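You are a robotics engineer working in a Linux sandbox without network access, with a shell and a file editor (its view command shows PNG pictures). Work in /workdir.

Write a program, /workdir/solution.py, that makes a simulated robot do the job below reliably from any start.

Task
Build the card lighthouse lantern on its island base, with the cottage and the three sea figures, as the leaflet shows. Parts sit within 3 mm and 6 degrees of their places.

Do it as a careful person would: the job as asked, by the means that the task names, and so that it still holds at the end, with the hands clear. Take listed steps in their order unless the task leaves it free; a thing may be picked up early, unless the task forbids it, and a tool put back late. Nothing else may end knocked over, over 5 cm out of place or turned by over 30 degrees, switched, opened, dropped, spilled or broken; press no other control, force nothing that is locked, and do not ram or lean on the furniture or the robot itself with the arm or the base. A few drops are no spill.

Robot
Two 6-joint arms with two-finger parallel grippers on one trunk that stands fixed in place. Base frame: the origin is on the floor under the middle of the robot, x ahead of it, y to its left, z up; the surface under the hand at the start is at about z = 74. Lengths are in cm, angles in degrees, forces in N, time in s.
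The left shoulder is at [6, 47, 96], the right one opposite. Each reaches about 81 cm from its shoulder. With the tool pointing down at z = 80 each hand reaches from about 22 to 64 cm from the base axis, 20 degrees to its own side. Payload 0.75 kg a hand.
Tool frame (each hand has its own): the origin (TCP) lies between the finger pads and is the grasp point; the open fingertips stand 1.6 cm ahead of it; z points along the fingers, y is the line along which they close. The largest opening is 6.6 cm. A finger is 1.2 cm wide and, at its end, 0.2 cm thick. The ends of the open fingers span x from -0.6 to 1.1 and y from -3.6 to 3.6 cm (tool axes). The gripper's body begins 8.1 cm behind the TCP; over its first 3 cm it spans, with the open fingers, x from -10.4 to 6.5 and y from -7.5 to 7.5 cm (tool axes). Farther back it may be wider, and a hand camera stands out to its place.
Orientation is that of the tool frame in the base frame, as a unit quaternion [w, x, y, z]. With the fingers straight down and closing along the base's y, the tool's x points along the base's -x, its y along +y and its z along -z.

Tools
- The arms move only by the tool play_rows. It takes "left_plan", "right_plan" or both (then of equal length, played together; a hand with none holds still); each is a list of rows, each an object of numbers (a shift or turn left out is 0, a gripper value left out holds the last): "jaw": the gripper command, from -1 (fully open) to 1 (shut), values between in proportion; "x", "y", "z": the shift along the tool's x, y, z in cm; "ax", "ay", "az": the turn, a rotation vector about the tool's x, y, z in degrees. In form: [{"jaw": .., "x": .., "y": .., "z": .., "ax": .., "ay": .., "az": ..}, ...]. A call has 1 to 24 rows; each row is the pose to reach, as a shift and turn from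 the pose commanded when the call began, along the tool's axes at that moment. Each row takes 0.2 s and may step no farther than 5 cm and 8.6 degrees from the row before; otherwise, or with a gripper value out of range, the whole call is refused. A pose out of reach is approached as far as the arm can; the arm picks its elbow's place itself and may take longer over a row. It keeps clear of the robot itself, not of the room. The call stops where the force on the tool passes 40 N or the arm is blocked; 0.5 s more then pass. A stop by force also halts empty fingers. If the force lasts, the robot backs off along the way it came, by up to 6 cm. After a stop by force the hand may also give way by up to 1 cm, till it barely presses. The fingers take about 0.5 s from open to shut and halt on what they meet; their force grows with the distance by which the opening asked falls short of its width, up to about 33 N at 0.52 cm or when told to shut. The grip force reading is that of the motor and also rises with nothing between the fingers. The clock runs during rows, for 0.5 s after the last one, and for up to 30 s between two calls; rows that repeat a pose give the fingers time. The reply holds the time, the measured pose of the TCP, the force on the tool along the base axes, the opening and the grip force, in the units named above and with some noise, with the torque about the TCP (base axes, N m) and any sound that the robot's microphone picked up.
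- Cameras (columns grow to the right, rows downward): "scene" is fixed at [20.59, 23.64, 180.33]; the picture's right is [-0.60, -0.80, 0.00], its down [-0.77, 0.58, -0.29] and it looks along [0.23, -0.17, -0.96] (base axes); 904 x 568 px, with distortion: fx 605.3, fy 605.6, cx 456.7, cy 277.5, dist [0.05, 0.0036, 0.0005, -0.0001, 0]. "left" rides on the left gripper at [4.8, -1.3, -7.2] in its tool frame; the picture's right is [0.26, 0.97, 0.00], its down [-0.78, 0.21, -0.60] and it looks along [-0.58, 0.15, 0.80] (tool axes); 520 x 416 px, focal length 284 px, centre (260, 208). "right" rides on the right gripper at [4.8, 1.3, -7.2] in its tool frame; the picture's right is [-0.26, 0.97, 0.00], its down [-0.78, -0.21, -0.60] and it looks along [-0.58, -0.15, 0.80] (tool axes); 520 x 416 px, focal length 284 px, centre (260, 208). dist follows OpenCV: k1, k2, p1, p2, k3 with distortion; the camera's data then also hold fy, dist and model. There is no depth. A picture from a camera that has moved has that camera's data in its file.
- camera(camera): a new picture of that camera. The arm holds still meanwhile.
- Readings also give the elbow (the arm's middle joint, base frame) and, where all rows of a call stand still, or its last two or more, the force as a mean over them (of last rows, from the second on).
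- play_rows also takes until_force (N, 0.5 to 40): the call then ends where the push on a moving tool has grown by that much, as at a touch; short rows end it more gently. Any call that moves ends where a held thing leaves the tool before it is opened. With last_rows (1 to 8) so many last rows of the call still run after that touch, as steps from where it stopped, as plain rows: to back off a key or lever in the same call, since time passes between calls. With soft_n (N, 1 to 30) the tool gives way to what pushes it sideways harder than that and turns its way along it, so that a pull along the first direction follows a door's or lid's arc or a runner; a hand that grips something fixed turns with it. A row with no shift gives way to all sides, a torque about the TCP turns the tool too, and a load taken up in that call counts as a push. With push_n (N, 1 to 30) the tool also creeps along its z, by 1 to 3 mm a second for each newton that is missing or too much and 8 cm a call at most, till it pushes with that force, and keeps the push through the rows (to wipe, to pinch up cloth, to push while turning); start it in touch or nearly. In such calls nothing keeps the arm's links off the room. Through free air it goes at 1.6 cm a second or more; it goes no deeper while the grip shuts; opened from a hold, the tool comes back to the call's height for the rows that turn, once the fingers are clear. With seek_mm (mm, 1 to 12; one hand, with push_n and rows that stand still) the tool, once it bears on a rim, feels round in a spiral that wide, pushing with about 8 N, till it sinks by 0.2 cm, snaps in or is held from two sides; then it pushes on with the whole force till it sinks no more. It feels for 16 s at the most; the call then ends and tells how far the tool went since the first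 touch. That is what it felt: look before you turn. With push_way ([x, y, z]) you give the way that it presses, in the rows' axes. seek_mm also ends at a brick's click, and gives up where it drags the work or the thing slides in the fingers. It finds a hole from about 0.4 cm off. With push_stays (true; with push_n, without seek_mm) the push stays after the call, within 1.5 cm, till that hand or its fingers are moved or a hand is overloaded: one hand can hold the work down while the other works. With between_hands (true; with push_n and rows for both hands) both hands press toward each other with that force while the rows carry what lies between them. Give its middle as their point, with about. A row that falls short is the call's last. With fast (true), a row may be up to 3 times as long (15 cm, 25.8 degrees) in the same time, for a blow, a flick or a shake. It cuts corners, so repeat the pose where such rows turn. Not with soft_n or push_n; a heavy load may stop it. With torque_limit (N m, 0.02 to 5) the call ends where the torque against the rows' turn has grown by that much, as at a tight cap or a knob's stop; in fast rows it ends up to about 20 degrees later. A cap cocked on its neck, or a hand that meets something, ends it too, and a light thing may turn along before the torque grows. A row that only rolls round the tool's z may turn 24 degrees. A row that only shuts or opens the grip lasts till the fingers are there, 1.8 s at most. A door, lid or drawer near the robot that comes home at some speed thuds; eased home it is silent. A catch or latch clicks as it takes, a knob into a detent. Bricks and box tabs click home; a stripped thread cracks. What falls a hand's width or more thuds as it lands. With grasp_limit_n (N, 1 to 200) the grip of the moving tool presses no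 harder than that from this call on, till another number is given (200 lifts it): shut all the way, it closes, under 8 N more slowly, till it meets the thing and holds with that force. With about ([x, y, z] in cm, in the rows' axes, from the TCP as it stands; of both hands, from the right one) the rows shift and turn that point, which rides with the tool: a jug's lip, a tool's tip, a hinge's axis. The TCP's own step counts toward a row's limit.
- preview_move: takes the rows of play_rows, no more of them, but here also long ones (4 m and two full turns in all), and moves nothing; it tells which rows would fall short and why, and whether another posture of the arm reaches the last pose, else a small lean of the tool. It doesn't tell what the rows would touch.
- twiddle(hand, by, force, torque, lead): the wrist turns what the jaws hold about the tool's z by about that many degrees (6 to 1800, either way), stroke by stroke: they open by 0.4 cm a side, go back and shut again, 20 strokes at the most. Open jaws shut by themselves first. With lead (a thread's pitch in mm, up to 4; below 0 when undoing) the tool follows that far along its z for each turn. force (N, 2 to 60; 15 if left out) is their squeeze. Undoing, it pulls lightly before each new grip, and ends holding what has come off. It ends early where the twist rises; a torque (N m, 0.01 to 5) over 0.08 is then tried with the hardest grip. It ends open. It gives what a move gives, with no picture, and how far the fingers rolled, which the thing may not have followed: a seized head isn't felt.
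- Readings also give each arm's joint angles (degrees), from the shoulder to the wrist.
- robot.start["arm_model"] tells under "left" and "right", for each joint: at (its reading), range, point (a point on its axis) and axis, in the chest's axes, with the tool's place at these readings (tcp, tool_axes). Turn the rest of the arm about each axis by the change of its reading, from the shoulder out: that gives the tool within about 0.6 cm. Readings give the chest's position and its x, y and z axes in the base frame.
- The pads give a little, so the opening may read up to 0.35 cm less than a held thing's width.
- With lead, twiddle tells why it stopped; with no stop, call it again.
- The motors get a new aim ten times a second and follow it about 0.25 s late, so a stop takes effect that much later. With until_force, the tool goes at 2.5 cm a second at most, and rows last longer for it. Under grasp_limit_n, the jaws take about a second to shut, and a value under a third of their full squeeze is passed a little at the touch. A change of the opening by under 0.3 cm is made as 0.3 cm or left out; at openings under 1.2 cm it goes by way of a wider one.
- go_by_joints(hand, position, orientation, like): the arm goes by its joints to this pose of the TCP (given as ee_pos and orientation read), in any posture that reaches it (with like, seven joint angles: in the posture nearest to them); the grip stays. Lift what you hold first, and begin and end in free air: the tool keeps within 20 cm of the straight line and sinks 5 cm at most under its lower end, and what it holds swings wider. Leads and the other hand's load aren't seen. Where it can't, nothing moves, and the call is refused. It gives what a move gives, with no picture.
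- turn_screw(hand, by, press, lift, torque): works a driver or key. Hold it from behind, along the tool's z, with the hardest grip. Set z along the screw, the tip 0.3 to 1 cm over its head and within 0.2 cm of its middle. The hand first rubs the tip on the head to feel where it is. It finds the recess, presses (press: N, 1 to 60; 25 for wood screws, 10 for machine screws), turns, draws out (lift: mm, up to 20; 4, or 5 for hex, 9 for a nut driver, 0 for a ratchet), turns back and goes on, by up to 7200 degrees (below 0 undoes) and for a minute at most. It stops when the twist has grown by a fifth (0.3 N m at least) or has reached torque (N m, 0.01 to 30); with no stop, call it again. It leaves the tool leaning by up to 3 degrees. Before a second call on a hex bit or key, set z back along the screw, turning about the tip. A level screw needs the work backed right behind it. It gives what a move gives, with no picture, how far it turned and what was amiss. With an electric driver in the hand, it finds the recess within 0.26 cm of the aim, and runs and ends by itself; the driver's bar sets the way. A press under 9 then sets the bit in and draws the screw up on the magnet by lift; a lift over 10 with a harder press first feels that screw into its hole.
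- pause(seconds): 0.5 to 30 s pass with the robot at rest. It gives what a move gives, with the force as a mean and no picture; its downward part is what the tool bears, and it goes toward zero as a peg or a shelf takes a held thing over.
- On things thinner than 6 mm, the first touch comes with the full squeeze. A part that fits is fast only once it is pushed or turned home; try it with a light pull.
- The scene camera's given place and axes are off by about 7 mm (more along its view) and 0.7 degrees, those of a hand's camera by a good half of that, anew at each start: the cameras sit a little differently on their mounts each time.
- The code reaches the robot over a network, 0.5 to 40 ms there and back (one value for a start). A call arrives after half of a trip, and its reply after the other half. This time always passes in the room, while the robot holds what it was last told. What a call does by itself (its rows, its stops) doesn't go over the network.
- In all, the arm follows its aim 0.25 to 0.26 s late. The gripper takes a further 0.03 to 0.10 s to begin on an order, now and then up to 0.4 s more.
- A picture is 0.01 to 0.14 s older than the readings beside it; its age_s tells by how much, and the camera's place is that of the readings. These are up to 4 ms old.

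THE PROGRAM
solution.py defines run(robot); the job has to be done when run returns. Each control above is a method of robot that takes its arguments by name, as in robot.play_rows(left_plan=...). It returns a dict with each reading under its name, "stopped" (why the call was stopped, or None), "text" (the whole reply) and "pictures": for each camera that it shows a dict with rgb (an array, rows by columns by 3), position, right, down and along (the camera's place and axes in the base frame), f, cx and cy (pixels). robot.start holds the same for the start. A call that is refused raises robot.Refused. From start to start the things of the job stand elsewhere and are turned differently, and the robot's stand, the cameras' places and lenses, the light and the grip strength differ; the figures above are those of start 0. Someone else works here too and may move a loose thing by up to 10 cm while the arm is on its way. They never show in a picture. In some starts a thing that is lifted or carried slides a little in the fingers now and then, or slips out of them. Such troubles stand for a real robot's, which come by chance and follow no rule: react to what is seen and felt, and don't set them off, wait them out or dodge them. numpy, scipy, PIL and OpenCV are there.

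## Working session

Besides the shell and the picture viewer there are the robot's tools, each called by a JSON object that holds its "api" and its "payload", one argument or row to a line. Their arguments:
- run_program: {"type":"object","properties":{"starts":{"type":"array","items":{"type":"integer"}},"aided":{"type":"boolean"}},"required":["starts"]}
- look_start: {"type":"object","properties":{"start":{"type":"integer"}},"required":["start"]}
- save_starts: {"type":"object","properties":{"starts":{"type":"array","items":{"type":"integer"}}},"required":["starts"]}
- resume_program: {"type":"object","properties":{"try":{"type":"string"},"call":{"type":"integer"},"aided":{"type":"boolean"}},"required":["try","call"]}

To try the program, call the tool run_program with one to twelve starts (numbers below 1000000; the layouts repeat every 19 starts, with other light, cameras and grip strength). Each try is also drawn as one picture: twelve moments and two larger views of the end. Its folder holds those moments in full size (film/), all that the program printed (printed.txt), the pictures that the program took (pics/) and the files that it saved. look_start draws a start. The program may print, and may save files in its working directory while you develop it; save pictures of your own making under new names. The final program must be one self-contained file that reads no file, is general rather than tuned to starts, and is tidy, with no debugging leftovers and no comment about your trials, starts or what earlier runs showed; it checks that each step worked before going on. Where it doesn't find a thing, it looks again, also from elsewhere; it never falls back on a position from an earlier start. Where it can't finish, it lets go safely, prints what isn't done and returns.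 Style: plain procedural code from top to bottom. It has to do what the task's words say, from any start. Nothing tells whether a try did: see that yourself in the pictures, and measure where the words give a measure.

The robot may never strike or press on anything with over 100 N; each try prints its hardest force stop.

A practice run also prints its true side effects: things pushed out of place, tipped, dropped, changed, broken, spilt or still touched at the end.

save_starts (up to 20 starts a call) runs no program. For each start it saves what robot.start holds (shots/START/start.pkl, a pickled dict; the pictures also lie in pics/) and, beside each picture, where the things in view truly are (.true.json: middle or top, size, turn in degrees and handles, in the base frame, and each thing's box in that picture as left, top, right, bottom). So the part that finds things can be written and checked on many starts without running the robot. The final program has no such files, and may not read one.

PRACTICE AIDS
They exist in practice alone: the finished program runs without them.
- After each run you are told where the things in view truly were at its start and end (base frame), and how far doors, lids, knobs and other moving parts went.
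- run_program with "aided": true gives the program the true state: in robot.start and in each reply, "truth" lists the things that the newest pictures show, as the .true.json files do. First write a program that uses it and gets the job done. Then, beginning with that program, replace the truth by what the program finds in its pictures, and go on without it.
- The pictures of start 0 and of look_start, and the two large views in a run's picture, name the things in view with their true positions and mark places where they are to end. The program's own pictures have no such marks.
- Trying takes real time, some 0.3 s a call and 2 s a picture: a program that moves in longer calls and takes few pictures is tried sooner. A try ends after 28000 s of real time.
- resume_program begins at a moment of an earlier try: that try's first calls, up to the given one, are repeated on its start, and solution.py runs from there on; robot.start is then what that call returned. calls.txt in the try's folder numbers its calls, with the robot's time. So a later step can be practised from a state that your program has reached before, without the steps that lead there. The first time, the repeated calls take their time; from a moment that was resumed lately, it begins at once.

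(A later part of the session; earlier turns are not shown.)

```bash
cd /workdir; cat dev/p5_plan.py dev/p6_grasp.py
```

```text
# ---------------------------------------------------------------- planning

def hull(points, margin):
    """A convex piece as the planes of its faces, moved out by a margin, and points along its edges."""
    shell = ConvexHull(points)
    ends = np.array(points)[shell.simplices]
    rims = np.linspace(ends, np.roll(ends, 1, 1), 4, endpoint=False).reshape(-1, 3)
    return np.unique(shell.equations.round(4), axis=0) - [0, 0, 0, margin], np.unique(rims.round(3), axis=0), margin


def box_corners(x0, x1, y0, y1, z0, z1):
    return [(x, y, z) for x in (x0, x1) for y in (y0, y1) for z in (z0, z1)]


PALM_PIECES = [hull(box_corners(*box), .5) for box in PALM]
FINGER_PIECES = [(sign, hull(np.unique(SHAPES[part + side]['tris'].reshape(-1, 3), axis=0), margin))
                 for part, margin in (('finger_', .05), ('knuckle_', .3)) for side, sign in (('a', 1), ('b', -1))]
SPARSE = {kind: shape['points'][np.unique(np.round(shape['points'] / .35), axis=0, return_index=True)[1]]
          for kind, shape in SHAPES.items()}
BULK = {kind: hull(SPARSE[kind][::3] if kind in ROUND else SPARSE[kind], 0) for kind in ROUND + CARDS + ('roof',)}


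def pieces_of(opening, load=None):
    """The gripper, and a load as (kind, grip), as convex pieces in the tool's frame."""
    placed = [(pose(), piece) for piece in PALM_PIECES]
    placed += [(pose(sign * opening / 2 * Y), piece) for sign, piece in FINGER_PIECES]
    if load:
        placed.append((load[1], BULK[load[0]]))
    planes = [piece[0] @ inv(T) for T, piece in placed]
    return dict(planes=np.vstack(planes).astype(np.float32), starts=np.cumsum([0] + [len(p) for p in planes[:-1]]),
                points=np.vstack([apply(T, piece[1]) for T, piece in placed]),
                margins=np.concatenate([np.full(len(piece[1]), piece[2]) for _, piece in placed]))


def pieces_now(hand):
    return pieces_of(hand['opening'], hand['load'] and (kind_of(hand['load']), hand['grip']))


def clutter(poses):
    """Points on things at these poses and on the card holders."""
    points = [apply(T, SPARSE[kind_of(name)]) for name, T in poses.items() if name != 'island']
    points += [apply(T, SPARSE[kind]) for kind, T, _ in holders()]
    return np.vstack([np.zeros((0, 3))] + points)


def standing(*left_out):
    held = [hand['load'] for hand in hands.values()]
    return {name: thing['pose'] for name, thing in things.items() if name not in left_out and name not in held}


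def arm_points(hand, q, pieces):
    """Points on a gripper, its load and the forearm."""
    T = true_tool(hand, q)
    elbow = apply(pose(hand['shoulder'], q[0] * Z) @ pose(turn=q[1] * Y), LINKS[2])
    forearm = np.linspace(elbow, T[:3, 3] - WRIST * T[:3, 2], 12)[:, None] + 3.5 * np.r_[np.eye(3), -np.eye(3)]
    return np.vstack([apply(T, pieces['points']), forearm.reshape(-1, 3)])


def clearance(T, pieces, points):
    """The free distance round the gripper at this pose, up to 3 cm."""
    own = apply(T, pieces['points'])
    room = min(3, (own[:, 2] - ground(own) - pieces['margins']).min())
    near = points[((points > own.min(0) - 3) & (points < own.max(0) + 3)).all(1)]
    if room > 0 and len(near):
        outside = (pieces['planes'] @ inv(T)).astype(np.float32) @ np.c_[near, np.ones(len(near))].T.astype(np.float32)
        room = min(room, np.maximum.reduceat(outside, pieces['starts']).min())
    return room


def leaning(azimuth, lean):
    """The tool pointing down and leaning towards an azimuth, with its camera behind."""
    return pose(turn=azimuth * Z) @ pose(turn=(180 - lean) * Y)


def raised(T, height):
    return pose(height * Z) @ T


def route(hand, goal):
    """Postures that lead to the goal clear of all things and of the other hand, or None."""
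    pieces, far = pieces_now(hand), other(hand)
    points, partner = clutter(standing()), arm_points(far, far['q'], pieces_now(far))

    def room(q):
        T = true_tool(hand, q)
        height = apply(T, pieces['points'])[:, 2].min() - MAT
        return min(clearance(T, pieces, points), clearance(T, pieces, partner) - 1.5, height - 4.5)

    start = hand['q']
    ends = [(chain(hand, q)[0], min(room(q), 1.5) - .25) for q in (start, goal)]

    def free(a, b):
        for q in between(hand, a, b, 1.5, 5)[:-1] + [b]:
            T = chain(hand, q)[0]
            needed = min(1.3, *(spare + .15 * norm(T[:3, 3] - end[:3, 3]) for end, spare in ends))
            if room(q) < needed:
                return False
        return True

    rng = np.random.default_rng(0)
    up, back = np.array([0, -1, .25, 0, .75, 0]), np.array([0, -1, 1.2, 0, -.2, 0])
    detours = [(0, 0), (4, 0), (0, 8), (9, 0), (6, 10), (16, 0), (0, 22), (14, 14), (25, 10)]
    for k in range(120):
        if k < len(detours):
            shift = detours[k][0] * up + detours[k][1] * back
            vias = [start + shift, goal + shift][:2 * bool(k)]
        else:
            vias = [q + rng.uniform(0, 20) * up + rng.uniform(0, 25) * back + rng.normal(0, 6, 6) for q in (start, goal)]
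        path = [np.clip(q, LOWEST, HIGHEST) for q in vias] + [goal]
        if all(free(a, b) for a, b in zip([start] + path, path)):
            return path
    return None


def travel(hand, goal):
    """Move a hand through free air, if need be after the other one has made way."""
    for _ in range(2):
        path = route(hand, goal)
        note('travel', hand['side'], goal, path and len(path))  #DBG
        if path:
            return drive(hand, path)
        drive(other(hand), route(other(hand), other(hand)['rest']) or [])
    give_up(f"the {hand['side']} hand finds no free way")


def park(hand):
    if norm(hand['q'] - hand['rest']) > 8:
        travel(hand, hand['rest'])


def vantages(hand, target, distances, leans, avoid=np.zeros((0, 3))):
    """Free poses from which the hand's camera has the target between its fingers, with their costs."""
    pieces, points = pieces_of(WIDEST), clutter(standing())
    ray = hand['mount'][:3, :3] @ unit(np.array([0, -.12, 1]))
    options = []
    for azimuth in range(-120, 121, 15):
        for lean in leans:
            for rank, distance in enumerate(distances):
                T = leaning(azimuth, lean)
                T[:3, 3] = target - apply(T, hand['mount'][:3, 3] + distance * ray)
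                cost = strain(posture(hand, T)) + .3 * rank
                if cost < 2.5 and clearance(T, pieces, points) > 1.5 and clearance(T, pieces, avoid) > 2.5:
                    options.append((cost, T))
    return sorted(options, key=lambda option: option[0])


def inspect(hand, target, distance, lean=5, nth=0):
    """Take a picture of a place on the bench, or return None if this hand can't."""
    far = other(hand)
    options = vantages(hand, np.array(target), (distance, distance + 5), (lean, lean + 15),
                       arm_points(far, far['q'], pieces_now(far)))
    if not options:
        return None
    travel(hand, posture_for(hand, options[min(nth, len(options) - 1)][1]))
    return look(hand)


def survey():
    """Look over the bench, from ever new places, until the island and all parts are found."""
    rounds = [(32, 5, 0, ((52, 8), (36, 12), (38, 36), (62, 34))),
              (24, 0, 0, ((52, 18), (34, 6), (34, 28), (46, 42), (62, 6), (66, 28))),
              (26, 20, 3, ((48, 10), (32, 18), (40, 44), (62, 16), (64, 42)))]
    for number, (distance, lean, nth, spots) in enumerate(rounds):
        for hand in hands.values():
            park(other(hand))
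            for x, y in spots:
                if not missing():
                    return
                view = inspect(hand, (x, y * np.sign(hand['shoulder'][1]), MAT), distance, lean, nth)
                if view:
                    discover(view)
                    if number:
                        discover(view, tumbled=True)


# ---------------------------------------------------------------- seats and grips

def seat(spot, z, entry, support='island', yaw=0, clear=0):
    """A part's place on the island, how far above it the part enters, and how far above it is clear of all."""
    return dict(pose=pose((*spot, z), yaw * Z), entry=entry, clear=max(entry, clear) + 2, support=support)


COTTAGE = np.mean(GABLE_SLOTS, axis=0)
LANTERN = DECK + 5 * DRUM['h'] + GALLERY['deck']
SEATS = {
    'gable a': seat(GABLE_SLOTS[0], DECK - 1, 1, yaw=90),
    'gable b': seat(GABLE_SLOTS[1], DECK - 1, 1, yaw=90),
    'wall a': seat(COTTAGE + (2, 0), DECK, 4.5, clear=5),
    'wall b': seat(COTTAGE - (2, 0), DECK, 4.5, clear=5),
    'roof': seat(COTTAGE, DECK + 3.65, .3, clear=2.6),
    **{name: seat(SPIGOT, DECK + k * DRUM['h'], .6, (('island',) + ROUND)[k]) for k, name in enumerate(ROUND[:6])},
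    'light': seat(SPIGOT, LANTERN, .6, 'gallery', clear=1.1),
    'glazing': seat(SPIGOT, LANTERN, .6, 'gallery', clear=3),
    'dome': seat(SPIGOT, LANTERN + GLAZING['top'] - DOME['z0'], .55, 'glazing'),
    **{name: seat(spot, DECK - 1, 1) for name, spot in FIGURE_SLOTS.items()}}

# The point of the tool that meets a part, and for each kind its width and the places where it may be met.
CONTACT = np.array([.36, 0, 1.15])
GRIPS = dict(
    gable=(.2, [(0, 0, 5.3)]), wall=(.2, [(0, y, 3.35) for y in (0, -1.3, 1.3)]), roof=(1.41, [(0, 0, 4.25)]),
    **{name: (2 * radius - .22, [(0, 0, 2.)]) for name, radius in zip(ROUND, DRUMS)},
    gallery=(5.66, [(0, 0, 1.2)]), light=(2.4, [(0, 0, 1.6)]), glazing=(3.99, [(0, 0, 3.85)]),
    dome=(4.6, [(0, 0, 1.35)]), whale=(.2, [(0, 0, 3.5)]), seahorse=(.2, [(0, 0, 4.9)]), boat=(.2, [(0, 0, 4.5)]))


def seat_of(name):
    """Where a part belongs, going by the part that bears it where that is in place."""
    entry = SEATS[name]
    if things[entry['support']].get('seated'):
        T = things[entry['support']]['pose'] @ inv(SEATS[entry['support']]['pose']) @ entry['pose']
        return dict(entry, pose=T)
    return dict(entry, pose=things['island']['pose'] @ entry['pose'])


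def spins(kind):
    """The turns about its upright axis that leave a part as it was."""
    count = 24 if kind in ROUND else 1 if kind in FIGURE_SLOTS else 2
    return [pose(turn=360 * k / count * Z) for k in range(count)]


def grips(kind):
    """Poses of the tool on a part, and what speaks against each."""
    azimuths = (0,) if kind in ROUND else (0, 90) if kind == 'roof' else (90, -90) if kind in FIGURE_SLOTS else (90,)
    leans = np.arange(-175, 180, 10) if kind in ROUND else np.arange(-60, 61, 5)
    return [(pose(place) @ leaning(azimuth, lean) @ pose(-CONTACT), .1 * bool(k) + .4 * (min(abs(lean), 90) / 45) ** 2)
            for k, place in enumerate(GRIPS[kind][1]) for azimuth in azimuths for lean in leans]


def loose_opening(kind):
    return min(GRIPS[kind][0] + 1.2, WIDEST)


def way_out(T):
    """The upward direction in which open fingers leave a part."""
    return unit(Z - T[2, 1] * T[:3, 1])


def awkwardness(hand, T, pieces, points, clear, worst=np.inf):
    """What speaks against the tool coming down to this pose from so far above it."""
    if T[2, 2] > -.35 or abs(T[2, 1]) > .6:
        return np.inf
    cost = strain(posture(hand, T)) + 4 * T[2, 1] ** 2
    if cost < worst:
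        above = pose(clear * way_out(T)) @ T
        cost += strain(posture(hand, above)) / 2
    if cost < worst:
        room = min(clearance(T, pieces, points), clearance(above, pieces, points))
        return cost + 2 * max(.9 - room, 0) ** 2 if room > .1 else np.inf
    return np.inf


def best_spin(hand, kind, T, grip, pieces, points, clear):
    """The least awkward of the tool poses that hold a part at pose T in this grip."""
    best = (np.inf, T @ grip)
    for spin in spins(kind):
        cost = awkwardness(hand, T @ spin @ grip, pieces, points, clear, best[0])
        best = min(best, (cost, T @ spin @ grip), key=lambda entry: entry[0])
    return best


def drops(kind):
    """Heights above its place from which a part may be let go: a wall is guided by the gables."""
    return (0, .7, 1.4) if kind == 'wall' else (0,)


def ratings(kind, T, scene, clear, heights=(0,)):
    """For each hand and grip, how awkward it is to take or leave a part at this pose."""
    pieces, points = pieces_of(loose_opening(kind)), clutter(scene)
    if kind == 'roof':
        points = np.vstack([points, apply(T, SPARSE[kind][SPARSE[kind][:, 2] < 3])])
    return np.array([[min(best_spin(hand, kind, raised(T, h), grip, pieces, points, clear - h)[0] + .2 * h for h in heights)
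                      + cost / 2 for grip, cost in grips(kind)] for hand in hands.values()])


def resting_places(name, scene):
    """Free places where a part may be set down, to be taken anew."""
    kind, kit = kind_of(name), things['island']['pose']
    if kind in CARDS:
        free = [figure for figure in FIGURE_SLOTS if kind in FIGURE_SLOTS and figure != kind
                and all(norm(T[:2, 3] - seat_of(figure)['pose'][:2, 3]) > 2 for T in scene.values() if T is not kit)]
        return [seat_of(figure) for figure in free]
    points, spots = clutter(scene), []
    grid = apply(kit, [(x, y, 0) for x in range(-16, 8, 2) for y in range(-14, 29, 2) if x < -12 or y > 18])
    merit = np.minimum(norm(grid[:, None, :2] - points[::5, :2], axis=-1).min(1, initial=99), 9) - .04 * norm(grid[:, :2] - (38, 4), axis=1)
    for _ in range(3):
        spots.append(grid[merit.argmax()])
        merit[norm(grid - spots[-1], axis=1) < 9] = -9
    if kind == 'roof':
        turns = [pose(turn=yaw * Z) for yaw in range(0, 180, 45)]
    else:
        turns = [pose()] + [pose(turn=yaw * Z) @ pose(turn=90 * Y) for yaw in range(0, 360, 45)] * bool(things[name]['pose'][2, 2] < .5)
    places = []
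    for spot in spots:
        for T in turns:
            shift = spot - apply(T, SHAPES[kind]['centre']) * (1, 1, 0) - apply(T, SPARSE[kind])[:, 2].min() * Z
            places.append(dict(pose=pose(shift) @ T, entry=0, clear=3, support='island'))
    return places


def plan(name, scene, early=None):
    """The next move of a part on its way to the seat: cost, hand, grip and the place to leave it.

    Where no good grip serves both ends, the part goes by way of one or two resting places.  With an
    early scene, it has to go to a resting place now, and on to its seat in the later scene.
    """
    kind, goal = kind_of(name), seat_of(name)
    last = ratings(kind, goal['pose'], scene, goal['clear'], drops(kind))
    first = ratings(kind, things[name]['pose'], early or scene, 4)
    options = [] if early else [((first + last).min(), first + last, goal)]
    if early or options[0][0] > 4:
        places = resting_places(name, {**scene, **(early or {})} if kind in CARDS else early or scene)
        stages = [ratings(kind, place['pose'], scene, place['clear']) for place in places]
        onward = [(stage + last).min() for stage in stages]
        for stage, direct, place in zip(stages, onward, places):
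            rest = min(direct, min((stage + second).min() + cost + 2 for second, cost in zip(stages, onward)))
            options.append(((first + stage).min() + rest + 1.5, first + stage, place))
    cost, table, place = min(options, key=lambda option: option[0], default=(np.inf, first, goal))
    side, number = np.unravel_index(table.argmin(), table.shape)
    return cost, list(hands.values())[side], grips(kind)[number][0], place


def scene_before(name):
    """The bench as it will be when a part's turn comes."""
    before = STEPS[:STEPS.index(name)]
    return {**standing(name), **{done: seat_of(done)['pose'] for done in before}}
```

```bash
cd /workdir; cat dev/p7_work.py dev/p9_run.py dev/p9_main.py dev/hooks.py dev/full.py dev/build.py; cat tmp/lg.sh tmp/crop.py tmp/v1.py tmp/sheet.py
```

```text
# ---------------------------------------------------------------- taking and leaving

def confirm(views, name):
    """Whether any of the pictures shows a thing at or near the pose believed."""
    for _ in range(2):
        if any([sight(view, name) for view in views]):
            return True
        doubt(name, .35, 7)
    return False


def holding(hand):
    width = GRIPS[kind_of(hand['load'])][0]
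    return max(width - .6, .035) < hand['opening'] < width + .3


def take(hand, name, grip):
    """Look at a part from close by, grip it and lift it."""
    kind = kind_of(name)
    pieces, points = pieces_of(loose_opening(kind)), clutter(standing(name))
    hold = inv(things[name]['pose']) @ best_spin(hand, kind, things[name]['pose'], grip, pieces, points, 4)[1]
    T = things[name]['pose'] @ hold
    way, wide = way_out(T), pieces_of(WIDEST)
    opening = WIDEST if min(clearance(pose(h * way) @ T, wide, points) for h in (0, 4)) > .7 else loose_opening(kind)
    set_jaws(hand, opening)
    travel(hand, posture_for(hand, pose(4 * way - 3 * T[:3, 2]) @ T))
    focus = inv(hold) @ pose(apply(hold, CONTACT))
    for attempt in range(3):
        if not confirm([look(hand)], name):
            give_up(f'the {kind} is not where it was')
        T = things[name]['pose'] @ hold
        if attempt and norm(astray(hand, pose(2.6 * way) @ T, focus)) < (.6 if kind in CARDS else .3):
            break
        steer(hand, pose(2.6 * way) @ T, focus, .4 if kind in CARDS else .22, way)
    if kind in CARDS:
        steer(hand, T, focus, (.08, .25, .25), way)
    else:
        push_on(hand, apply(T, CONTACT) - apply(hand['tool'], CONTACT), .35)
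    miss = gap(inv(hand['tool']) @ T @ pose(CONTACT), pose(CONTACT))
    note('  grasp miss', miss, truth(name))  #DBG
    if norm(miss[:3]) > .6:
        give_up(f'the hand did not reach the {kind}')
    set_jaws(hand, 0, 200 if kind in CARDS else 10)
    hand.update(load=name, grip=pose(CONTACT + miss[:3] * (1, 0, 1), miss[3:] * Y) @ pose(-CONTACT) @ inv(hold))
    if things[name].pop('racked', False):
        world['empty holders'].append((holder_of(kind), things[name]['pose'], None))
    things[name]['seated'] = False
    believe(name, hand['tool'] @ hand['grip'], .12, 2.5)
    note('  gripped', name, hand['opening'])  #DBG
    if not holding(hand):
        give_up(f'the {kind} was not gripped')
    draw_back(hand, 3.5 * Z)


def neighbours(name, T):
    """The two parts of the model that are nearest to a pose."""
    built = [part for part, thing in things.items() if thing.get('seated') and part != name]
    return sorted((part for part in built if norm(middle(part) - T[:3, 3]) < 6.5),
                  key=lambda part: norm(middle(part) - T[:3, 3]))[:2]


def insight(hand, tool, name, fixed):
    """How much a picture from this pose of a hand tells about a part's place against fixed things."""
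    view, bodies = dict(hand['lens'], pose=tool @ hand['mount']), scenery(hand, tool)
    spread = np.zeros((6, 6))
    for names in ([name], fixed):
        points, _, normals, _ = outline(view, [b for b in bodies if b['name'] in names],
                                        [b for b in bodies if b['name'] not in names], 6, np.array([-2., 2.]))
        J = np.einsum('ni,nij->nj', normals, flow(view, points, things[name]['pose'][:3, 3]))
        spread += inv(J.T @ J + inv(spread_of(.5, 5)))
    return inv(spread + spread_of(.01, .2))


def post_watch(hand, name, T):
    """Bring the free hand's camera to where it best sees a part meet its place, the tool at pose T."""
    far, before = other(hand), hand['tool']
    set_jaws(far, WIDEST)
    sweep = np.vstack([arm_points(hand, posture_for(hand, raised(T, h)), pieces_now(hand)) for h in (0, 4, 8)])
    foot = (T @ hand['grip'])[:3, 3]
    hand['tool'] = raised(T, 1)
    things[name]['pose'] = hand['tool'] @ hand['grip']
    fixed = ['island'] + neighbours(name, T @ hand['grip'])
    own, best = insight(hand, hand['tool'], name, fixed), (np.inf, None)
    for cost, tool in vantages(far, foot + 1.5 * Z, (17, 21, 26), (5, 20, 35), sweep)[:40]:
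        spread = inv(own + insight(far, tool, name, fixed))
        cost += 40 * np.sqrt(np.trace(spread[:3, :3]) + np.trace(spread[3:5, 3:5]) * .05 ** 2)
        best = min(best, (cost, tool), key=lambda entry: entry[0])
    refresh()
    note('  watch', best[0], best[1] is not None and best[1][:3, 3] - foot)  #DBG
    if best[1] is not None:
        travel(far, posture_for(far, best[1]))
    return [hand] + [far] * (best[1] is not None)


def watch(eyes, name):
    """Look at a part, and at what it joins, with these hands."""
    views = [look(hand) for hand in eyes]
    for part in neighbours(name, things[name]['pose']):
        for view in views:
            sight(view, part)
    return confirm(views, name)


def leave(hand, name, place):
    """Lower a held part into a place, let go, and return whether it sits there."""
    kind, support = kind_of(name), things[place['support']]
    pieces, points = pieces_of(loose_opening(kind)), clutter(standing())
    options = [(*best_spin(hand, kind, raised(place['pose'], drop), inv(hand['grip']), pieces, points, place['clear'] - drop), drop)
               for drop in drops(kind)]
    cost, T, drop = min(options, key=lambda option: option[0] + .2 * option[2])
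    if cost == np.inf:
        give_up(f'the {kind} is held so that it cannot be put in place')
    target = inv(support['pose']) @ raised(T, -drop) @ hand['grip']

    def aim(height):
        return raised(support['pose'] @ target @ inv(hand['grip']), height)

    def miss(height):
        return (aim(height) @ hand['grip'] - things[name]['pose'])[:3, 3]

    travel(hand, posture_for(hand, aim(place['clear'] + .5)))
    doubt(name, .12, 2.5)
    eyes = post_watch(hand, name, T)
    steer(hand, aim(place['clear']), hand['grip'], .5)
    hover, tolerance = place['entry'] + .35, np.array((.06, .12, .3) if kind in CARDS else (.085, .085, .3))
    for attempt in range(7):
        if not (holding(hand) and watch(eyes, name)):
            give_up(f'the {kind} is no longer in the hand')
        note('  seen', name, astray(hand, aim(hover), hand['grip']), gap(aim(0), hand['tool'])[3:], truth(name))  #DBG
        if norm(astray(hand, aim(hover), hand['grip']) / tolerance) > 1:
            if not steer(hand, aim(hover), hand['grip'], tolerance) or not attempt:
                continue
        note('  hover', name, astray(hand, aim(hover), hand['grip']))  #DBG
        push_on(hand, (miss(drop)[2] - .1) * Z)
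        note('  sunk', name, astray(hand, aim(drop), hand['grip']))  #DBG
        if miss(drop)[2] < -.2:
            push_on(hand, -.4 * Z)
            note('  sunk more', name, astray(hand, aim(drop), hand['grip']))  #DBG
        if miss(drop)[2] > -.2:
            break
        draw_back(hand, (miss(hover)[2] + .8) * Z)
        doubt(name, .08, 2)
    else:
        give_up(f'the {kind} does not go in')
    watch(eyes, name)  #DBG
    note('  in', name, astray(hand, aim(drop), hand['grip']), truth(name))  #DBG
    T = support['pose'] @ target
    let_go(hand)
    believe(name, T, .15, 3)
    seen = watch(eyes, name)
    offset = inv(support['pose'] @ target) @ things[name]['pose']
    note('  left', name, seen, offset[:3, 3], turn_of(offset), truth(name))  #DBG
    sits = seen and norm(offset[:3, 3]) < .25 and angle(offset[:3, 2], Z) < 5
    if sits and kind in ROUND:
        pin(name, support['pose'] @ target, (.03, .03, .015), (.2, .2, 90))
    return sits


def let_go(hand):
    name, hand['load'] = hand['load'], None
    set_jaws(hand, loose_opening(kind_of(name)))
    draw_back(hand, 4 * way_out(hand['tool']))
    if clearance(hand['tool'], pieces_of(WIDEST), clutter(standing())) > .5:
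        set_jaws(hand, WIDEST)


def fit_part(name):
    for _ in range(3):
        cost, hand, grip, place = plan(name, standing(name))
        note('PLAN', name, cost, hand['side'], angle(-Z, grip[:3, 2]), place['pose'][:3, 3])  #DBG
        if cost == np.inf:
            give_up(f'the {kind_of(name)} cannot be reached')
        take(hand, name, grip)
        if leave(hand, name, place) and norm(place['pose'][:3, 3] - seat_of(name)['pose'][:3, 3]) < 1:
            things[name].update(seated=True, score=2)
            return
    give_up(f'the {kind_of(name)} does not sit')


# ---------------------------------------------------------------- the job

def begin(robot):
    for state in (hands, things, world):
        state.clear()
    unknowns = max(rows.stop for rows in ROWS.values())
    world.update({'robot': robot, 'spread': np.zeros((unknowns, unknowns)), 'empty holders': []})
    for side in ('left', 'right'):
        shoulder = np.add(robot.start['arm_model'][side]['point'][1], robot.start['chest position'])
        hands[side] = dict(side=side, shoulder=shoulder, error=np.zeros(18), load=None, jaw=-1., sag=SAG.copy())
        world['spread'][ROWS[side], ROWS[side]] = np.diag(ARM_DOUBT ** 2)
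    take_readings(robot.start)
    for side, hand in hands.items():
        view, outward = view_of(robot.start['pictures'][side]), np.sign(hand['shoulder'][1])
        mount = inv(hand['tool']) @ view['pose']
        hand.update(mount=mount, lens=view, mount_spread=spread_of(.35, .25), seen_at=hand['q'],
                    rest=posture(hand, pose((33, 33 * outward, 98)) @ leaning(-25 * outward, 10)))
        find_mount(hand, view)
    for hand in hands.values():
        align(hand, hand['q'])


def sort_cards():
    """Of two equal cards, take first the one that stands in the way of the other."""
    for a, b in (STEPS[0:2], STEPS[2:4]):
        if middle(a)[1] > middle(b)[1]:
            first, second = things[a]['pose'], things[b]['pose']
            believe(a, second, .2, 1.5)
            believe(b, first, .2, 1.5)


def run(robot):
    begin(robot)
    survey()
    if missing():
        print('Not found:', ', '.join(missing()))
        return
    for n in things: note('FOUND', n, middle(n), turn_of(things[n]['pose']), things[n]['score'], truth(n))  #DBG
    pin('island', things['island']['pose'], .001, .001)
    sort_cards()
    for name in STEPS:
        fit_part(name)


import pickle as _pk, time as _tm, os as _os
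_D = dict(n=0, t0=_tm.time(), t=0, truth={}, calls=0, log=None)
_NAME={'widest tower drum':'drum1','wide tower drum':'drum2','medium tower drum':'drum3','narrow tower drum':'drum4','narrowest tower drum':'drum5','tower gallery':'gallery','battery tea light':'light','lantern glazing':'glazing','lantern dome':'dome','cottage roof':'roof','cottage gable':'gable','cottage wall':'wall','whale figure':'whale','seahorse figure':'seahorse','boat figure':'boat'}
def _fmt(x):
    if isinstance(x, (float, np.floating)): return f'{x:.2f}'
    if isinstance(x, np.ndarray): return '[' + ' '.join(f'{v:.2f}' for v in x.ravel()) + ']'
    return str(x)
def note(*a):
    print(f"{_D['calls']}|{_D['t']:.0f}|{_tm.time()-_D['t0']:.0f}", *map(_fmt, a), file=_D['log'], flush=True)
def state():
    return dict(hands={s: {k: (v.copy() if isinstance(v, np.ndarray) else v) for k, v in h.items() if k != 'lens'} for s, h in hands.items()},
                things={n: {k: v for k, v in t.items() if k != 'shape'} for n, t in things.items()},
                world=_pk.loads(_pk.dumps({k: v for k, v in world.items() if k != 'robot'})))
def keep(view):
    _D['n'] += 1
    note('PIC', _D['n'], view['hand']['side'], view['gain'])
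    _pk.dump(dict(state(), image=view['image'].astype('u1'), side=view['hand']['side'], f=view['f'], centre=view['centre'], gain=view['gain'], truth=_D['truth']), open(f"s{_D['n']:03d}.pk", 'wb'))
def truth(name):
    c = [t for t in _D['truth'] or [] if _NAME.get(t['name']) == kind_of(name)]
    if not c or name not in things: return None
    t = min(c, key=lambda t: norm(middle(name) - t['centre']))
    return t['centre'], t['yaw'], t['tilt']
class _Spy:
    def __init__(self, robot): self.r = robot; self.start = robot.start; self.Refused = robot.Refused; _D['truth'] = robot.start.get('truth')
    def __getattr__(self, k):
        def call(**kw):
            r = getattr(self.r, k)(**kw); _D['calls'] += 1; _D['t'] = r.get('t', _D['t']); _D['truth'] = r.get('truth', _D['truth']); _D['last'] = r
            extra = [l for l in r['text'].split('\n') if any(w in l.lower() for w in ('sound', 'heard', 'short', 'left the', 'microphone'))]
            if extra: note('TEXT', extra)
            return r
        return call
_run = run
def run(robot):
    _D.update(log=open('log.txt', 'w'), t0=_tm.time(), n=0, calls=0)
    try:
        _run(_Spy(robot))
    finally:
        note('END'); _pk.dump(state(), open('end.pk', 'wb'))
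# dev loader: whole program without hooks; restore() a saved state
import os,sys,pickle,json,time,glob
sys.path.insert(0,'/workdir/dev'); sys.path.insert(0,'/workdir/tmp')
import build
from zoom import pack,load
QUIET=[False]
def _fmt(x):
    if isinstance(x,(float,np.floating)): return f'{x:.2f}'
    if isinstance(x,np.ndarray): return '['+' '.join(f'{v:.2f}' for v in x.ravel())+']'
    return str(x)
def note(*a):
    if not QUIET[0]: print(*map(_fmt,a))
def keep(v): pass
def truth(n): return None
exec(compile(build.source(main=None,hooks=False),'sol','exec'))
np.set_printoptions(precision=2,suppress=True,linewidth=170)
def restore(f):
    d=load(f)
    for s,k in((hands,'hands'),(things,'things'),(world,'world')): s.clear(); s.update(d[k])
    for n,t in things.items(): t['shape']=SHAPES[kind_of(n)]
    refresh()
    if 'image' in d:
        h=hands[d['side']]
        return dict(image=d['image'].astype('f4'),f=d['f'],centre=d['centre'],gain=d['gain'],hand=h,pose=h['tool']@h['mount'],truth=d['truth'])
def upright(im): return np.ascontiguousarray(im[::-1,::-1]) if im.shape[1]/im.shape[0]==1.25 else im
def overlay(view,movers,others,s=1.,box=None,reach=2.5):
    im=cv2.resize(view['image'][:,:,::-1].astype('u1'),None,fx=s,fy=s,interpolation=cv2.INTER_CUBIC)
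    pts,n,off,g,w=edge_offsets(view,movers,others,reach,3)
    for p,o,gg in zip(project(view,pts)[0],off,g):
        col=(0,255,0) if gg>.3 and abs(o)<1.2 else (0,0,255)
        cv2.circle(im,tuple(int(v) for v in ((p+.5)*s-.5)*16),int(16*(.6+s/8)),col,-1,cv2.LINE_AA,4)
    if box is not None:
        if box is True:
            px=project(view,pts)[0]; box=(*(px.min(0)-12),*(px.max(0)+12)) if len(px) else (0,0,50,50)
        x0,y0,x1,y1=[max(0,int(v*s)) for v in box]; im=im[y0:y1,x0:x1]
    return np.ascontiguousarray(im[::-1,::-1]) if view['image'].shape[1]==520 else im
def show(view,names,s=1.,box=None):
    B=scenery(view['hand']); return overlay(view,[b for b in B if b['name'] in names],[b for b in B if b['name'] not in names],s,box)
def render(view,bodies):
    h,w=view['image'].shape[:2]; out=[]
    for y in range(0,h,16):
        out.append(cast(view,np.stack(np.meshgrid(np.arange(w)*1.,np.arange(y,min(h,y+16))*1.),-1),bodies)[1])
    return upright(np.vstack(out)[:,:,::-1].astype('u1'))
def label(im,t): im=np.ascontiguousarray(im); cv2.putText(im,str(t),(3,14),0,.5,(0,255,255),1,cv2.LINE_AA); return im
def raw(f,s=1.):
    return label(cv2.resize(upright(load(f)['image'][:,:,::-1]),None,fx=s,fy=s,interpolation=cv2.INTER_AREA if s<1 else cv2.INTER_CUBIC),os.path.basename(f)[:-3]+' '+load(f)['side'][0])
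import sys,re,os
D=os.path.dirname(os.path.abspath(__file__))+'/'
def rd(n): return open(D+n).read()
def source(main='p9_main.py',final=False,hooks=True):
    s=rd('p0_head.py')+rd('p1_shapes.py').replace('@@SHAPES@@',rd('p1b_dims.py').replace('@@SPLIT@@','').lstrip('\n'))+'\n\n'
    for p in ('p2_vision.py','p3_arm.py','p4_belief.py','p5_plan.py','p6_grasp.py','p7_work.py','p9_run.py',main):
        if p and os.path.exists(D+p): s+=rd(p)
    if final: return re.sub(r'(?m)^.*#DBG\n','',s).rstrip('\n')+'\n'
    return s+(rd('hooks.py') if hooks else '')
if __name__=='__main__':
    a=sys.argv[1:]; open('/workdir/solution.py','w').write(source(*( [a[0]] if a and a[0]!='final' else []),final='final' in a))
#!/bin/bash
# lg.sh run [pattern-to-start]  : compact log
f=$(ls -d /workdir/runs/$(printf %03d $1)_*)/log.txt
sed -n "/${2:-PLAN}/,\$p" $f | grep -v -E "${3:- sight | PIC |travel|identify|steer}" | cut -c1-170
import sys; sys.path.insert(0,'/workdir/dev')
from full import *
# crop.py run name half scale ns... : crops around a thing; scale<0 -> with overlay
d=glob.glob(f'/workdir/runs/{int(sys.argv[1]):03d}_*')[0]; ns=[]; name=sys.argv[2]; half=float(sys.argv[3]); W=int(sys.argv[4]); QUIET[0]=True
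for a in sys.argv[5:]: ns+=list(range(int(a.split('-')[0]),int(a.split('-')[-1])+1))
ims=[]
for n in ns:
    v=restore(f'{d}/s{n:03d}.pk')
    P=middle(name) if name in things else apply(things['island']['pose'],eval(name))
    c,z=project(v,P); r=half*v['f']/z; s=abs(W)/2/r
    im=v['image'][:,:,::-1].astype('u1')
    M=np.array([[s,0,abs(W)/2-s*c[0]],[0,s,abs(W)/2-s*c[1]]]); out=cv2.warpAffine(im,M,(abs(W),abs(W)),flags=cv2.INTER_CUBIC)
    if W<0:
        sight(v,'island'); B=scenery(v['hand']); mv=[b for b in B if b['name'] and b['name']!='island']
        for b in mv:
            if norm(middle(b['name'])-P)<half*2:
                for p in outline(v,[b],[o for o in B if o is not b],2,np.array([-.3,.3]))[1]: cv2.circle(out,tuple(int(x) for x in M@[*p,1]),1,(0,255,0) if b['name']==name else (0,0,255),-1)
    ims.append(label(out[::-1,::-1],f"{n} {v['hand']['side'][0]}"))
cv2.imwrite('/workdir/tmp/a.png',pack(ims,1600))
import sys; sys.path.insert(0,'/workdir/dev')
from full import *
d=glob.glob(f'/workdir/runs/{int(sys.argv[1]):03d}_*')[0]; name=sys.argv[2]; ims=[]
for n in sys.argv[4:]:
    v=restore(f'{d}/s{int(n):03d}.pk'); sight(v,'island'); doubt(name,.1,2); sight(v,name,.2); ims.append(label(show(v,[name],float(sys.argv[3]),True),n))
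cv2.imwrite('/workdir/tmp/a.png',pack(ims,1700))
import sys; sys.path.insert(0,'/workdir/dev')
from full import *
# sheet.py run scale n1 n2 ... (a-b ranges)
d=glob.glob(f'/workdir/runs/{int(sys.argv[1]):03d}_*')[0]; ns=[]
for a in sys.argv[3:]:
    ns+=list(range(int(a.split('-')[0]),int(a.split('-')[-1])+1))
cv2.imwrite('/workdir/tmp/a.png',pack([raw(f'{d}/s{n:03d}.pk',float(sys.argv[2])) for n in ns if os.path.exists(f'{d}/s{n:03d}.pk')],1600))
```

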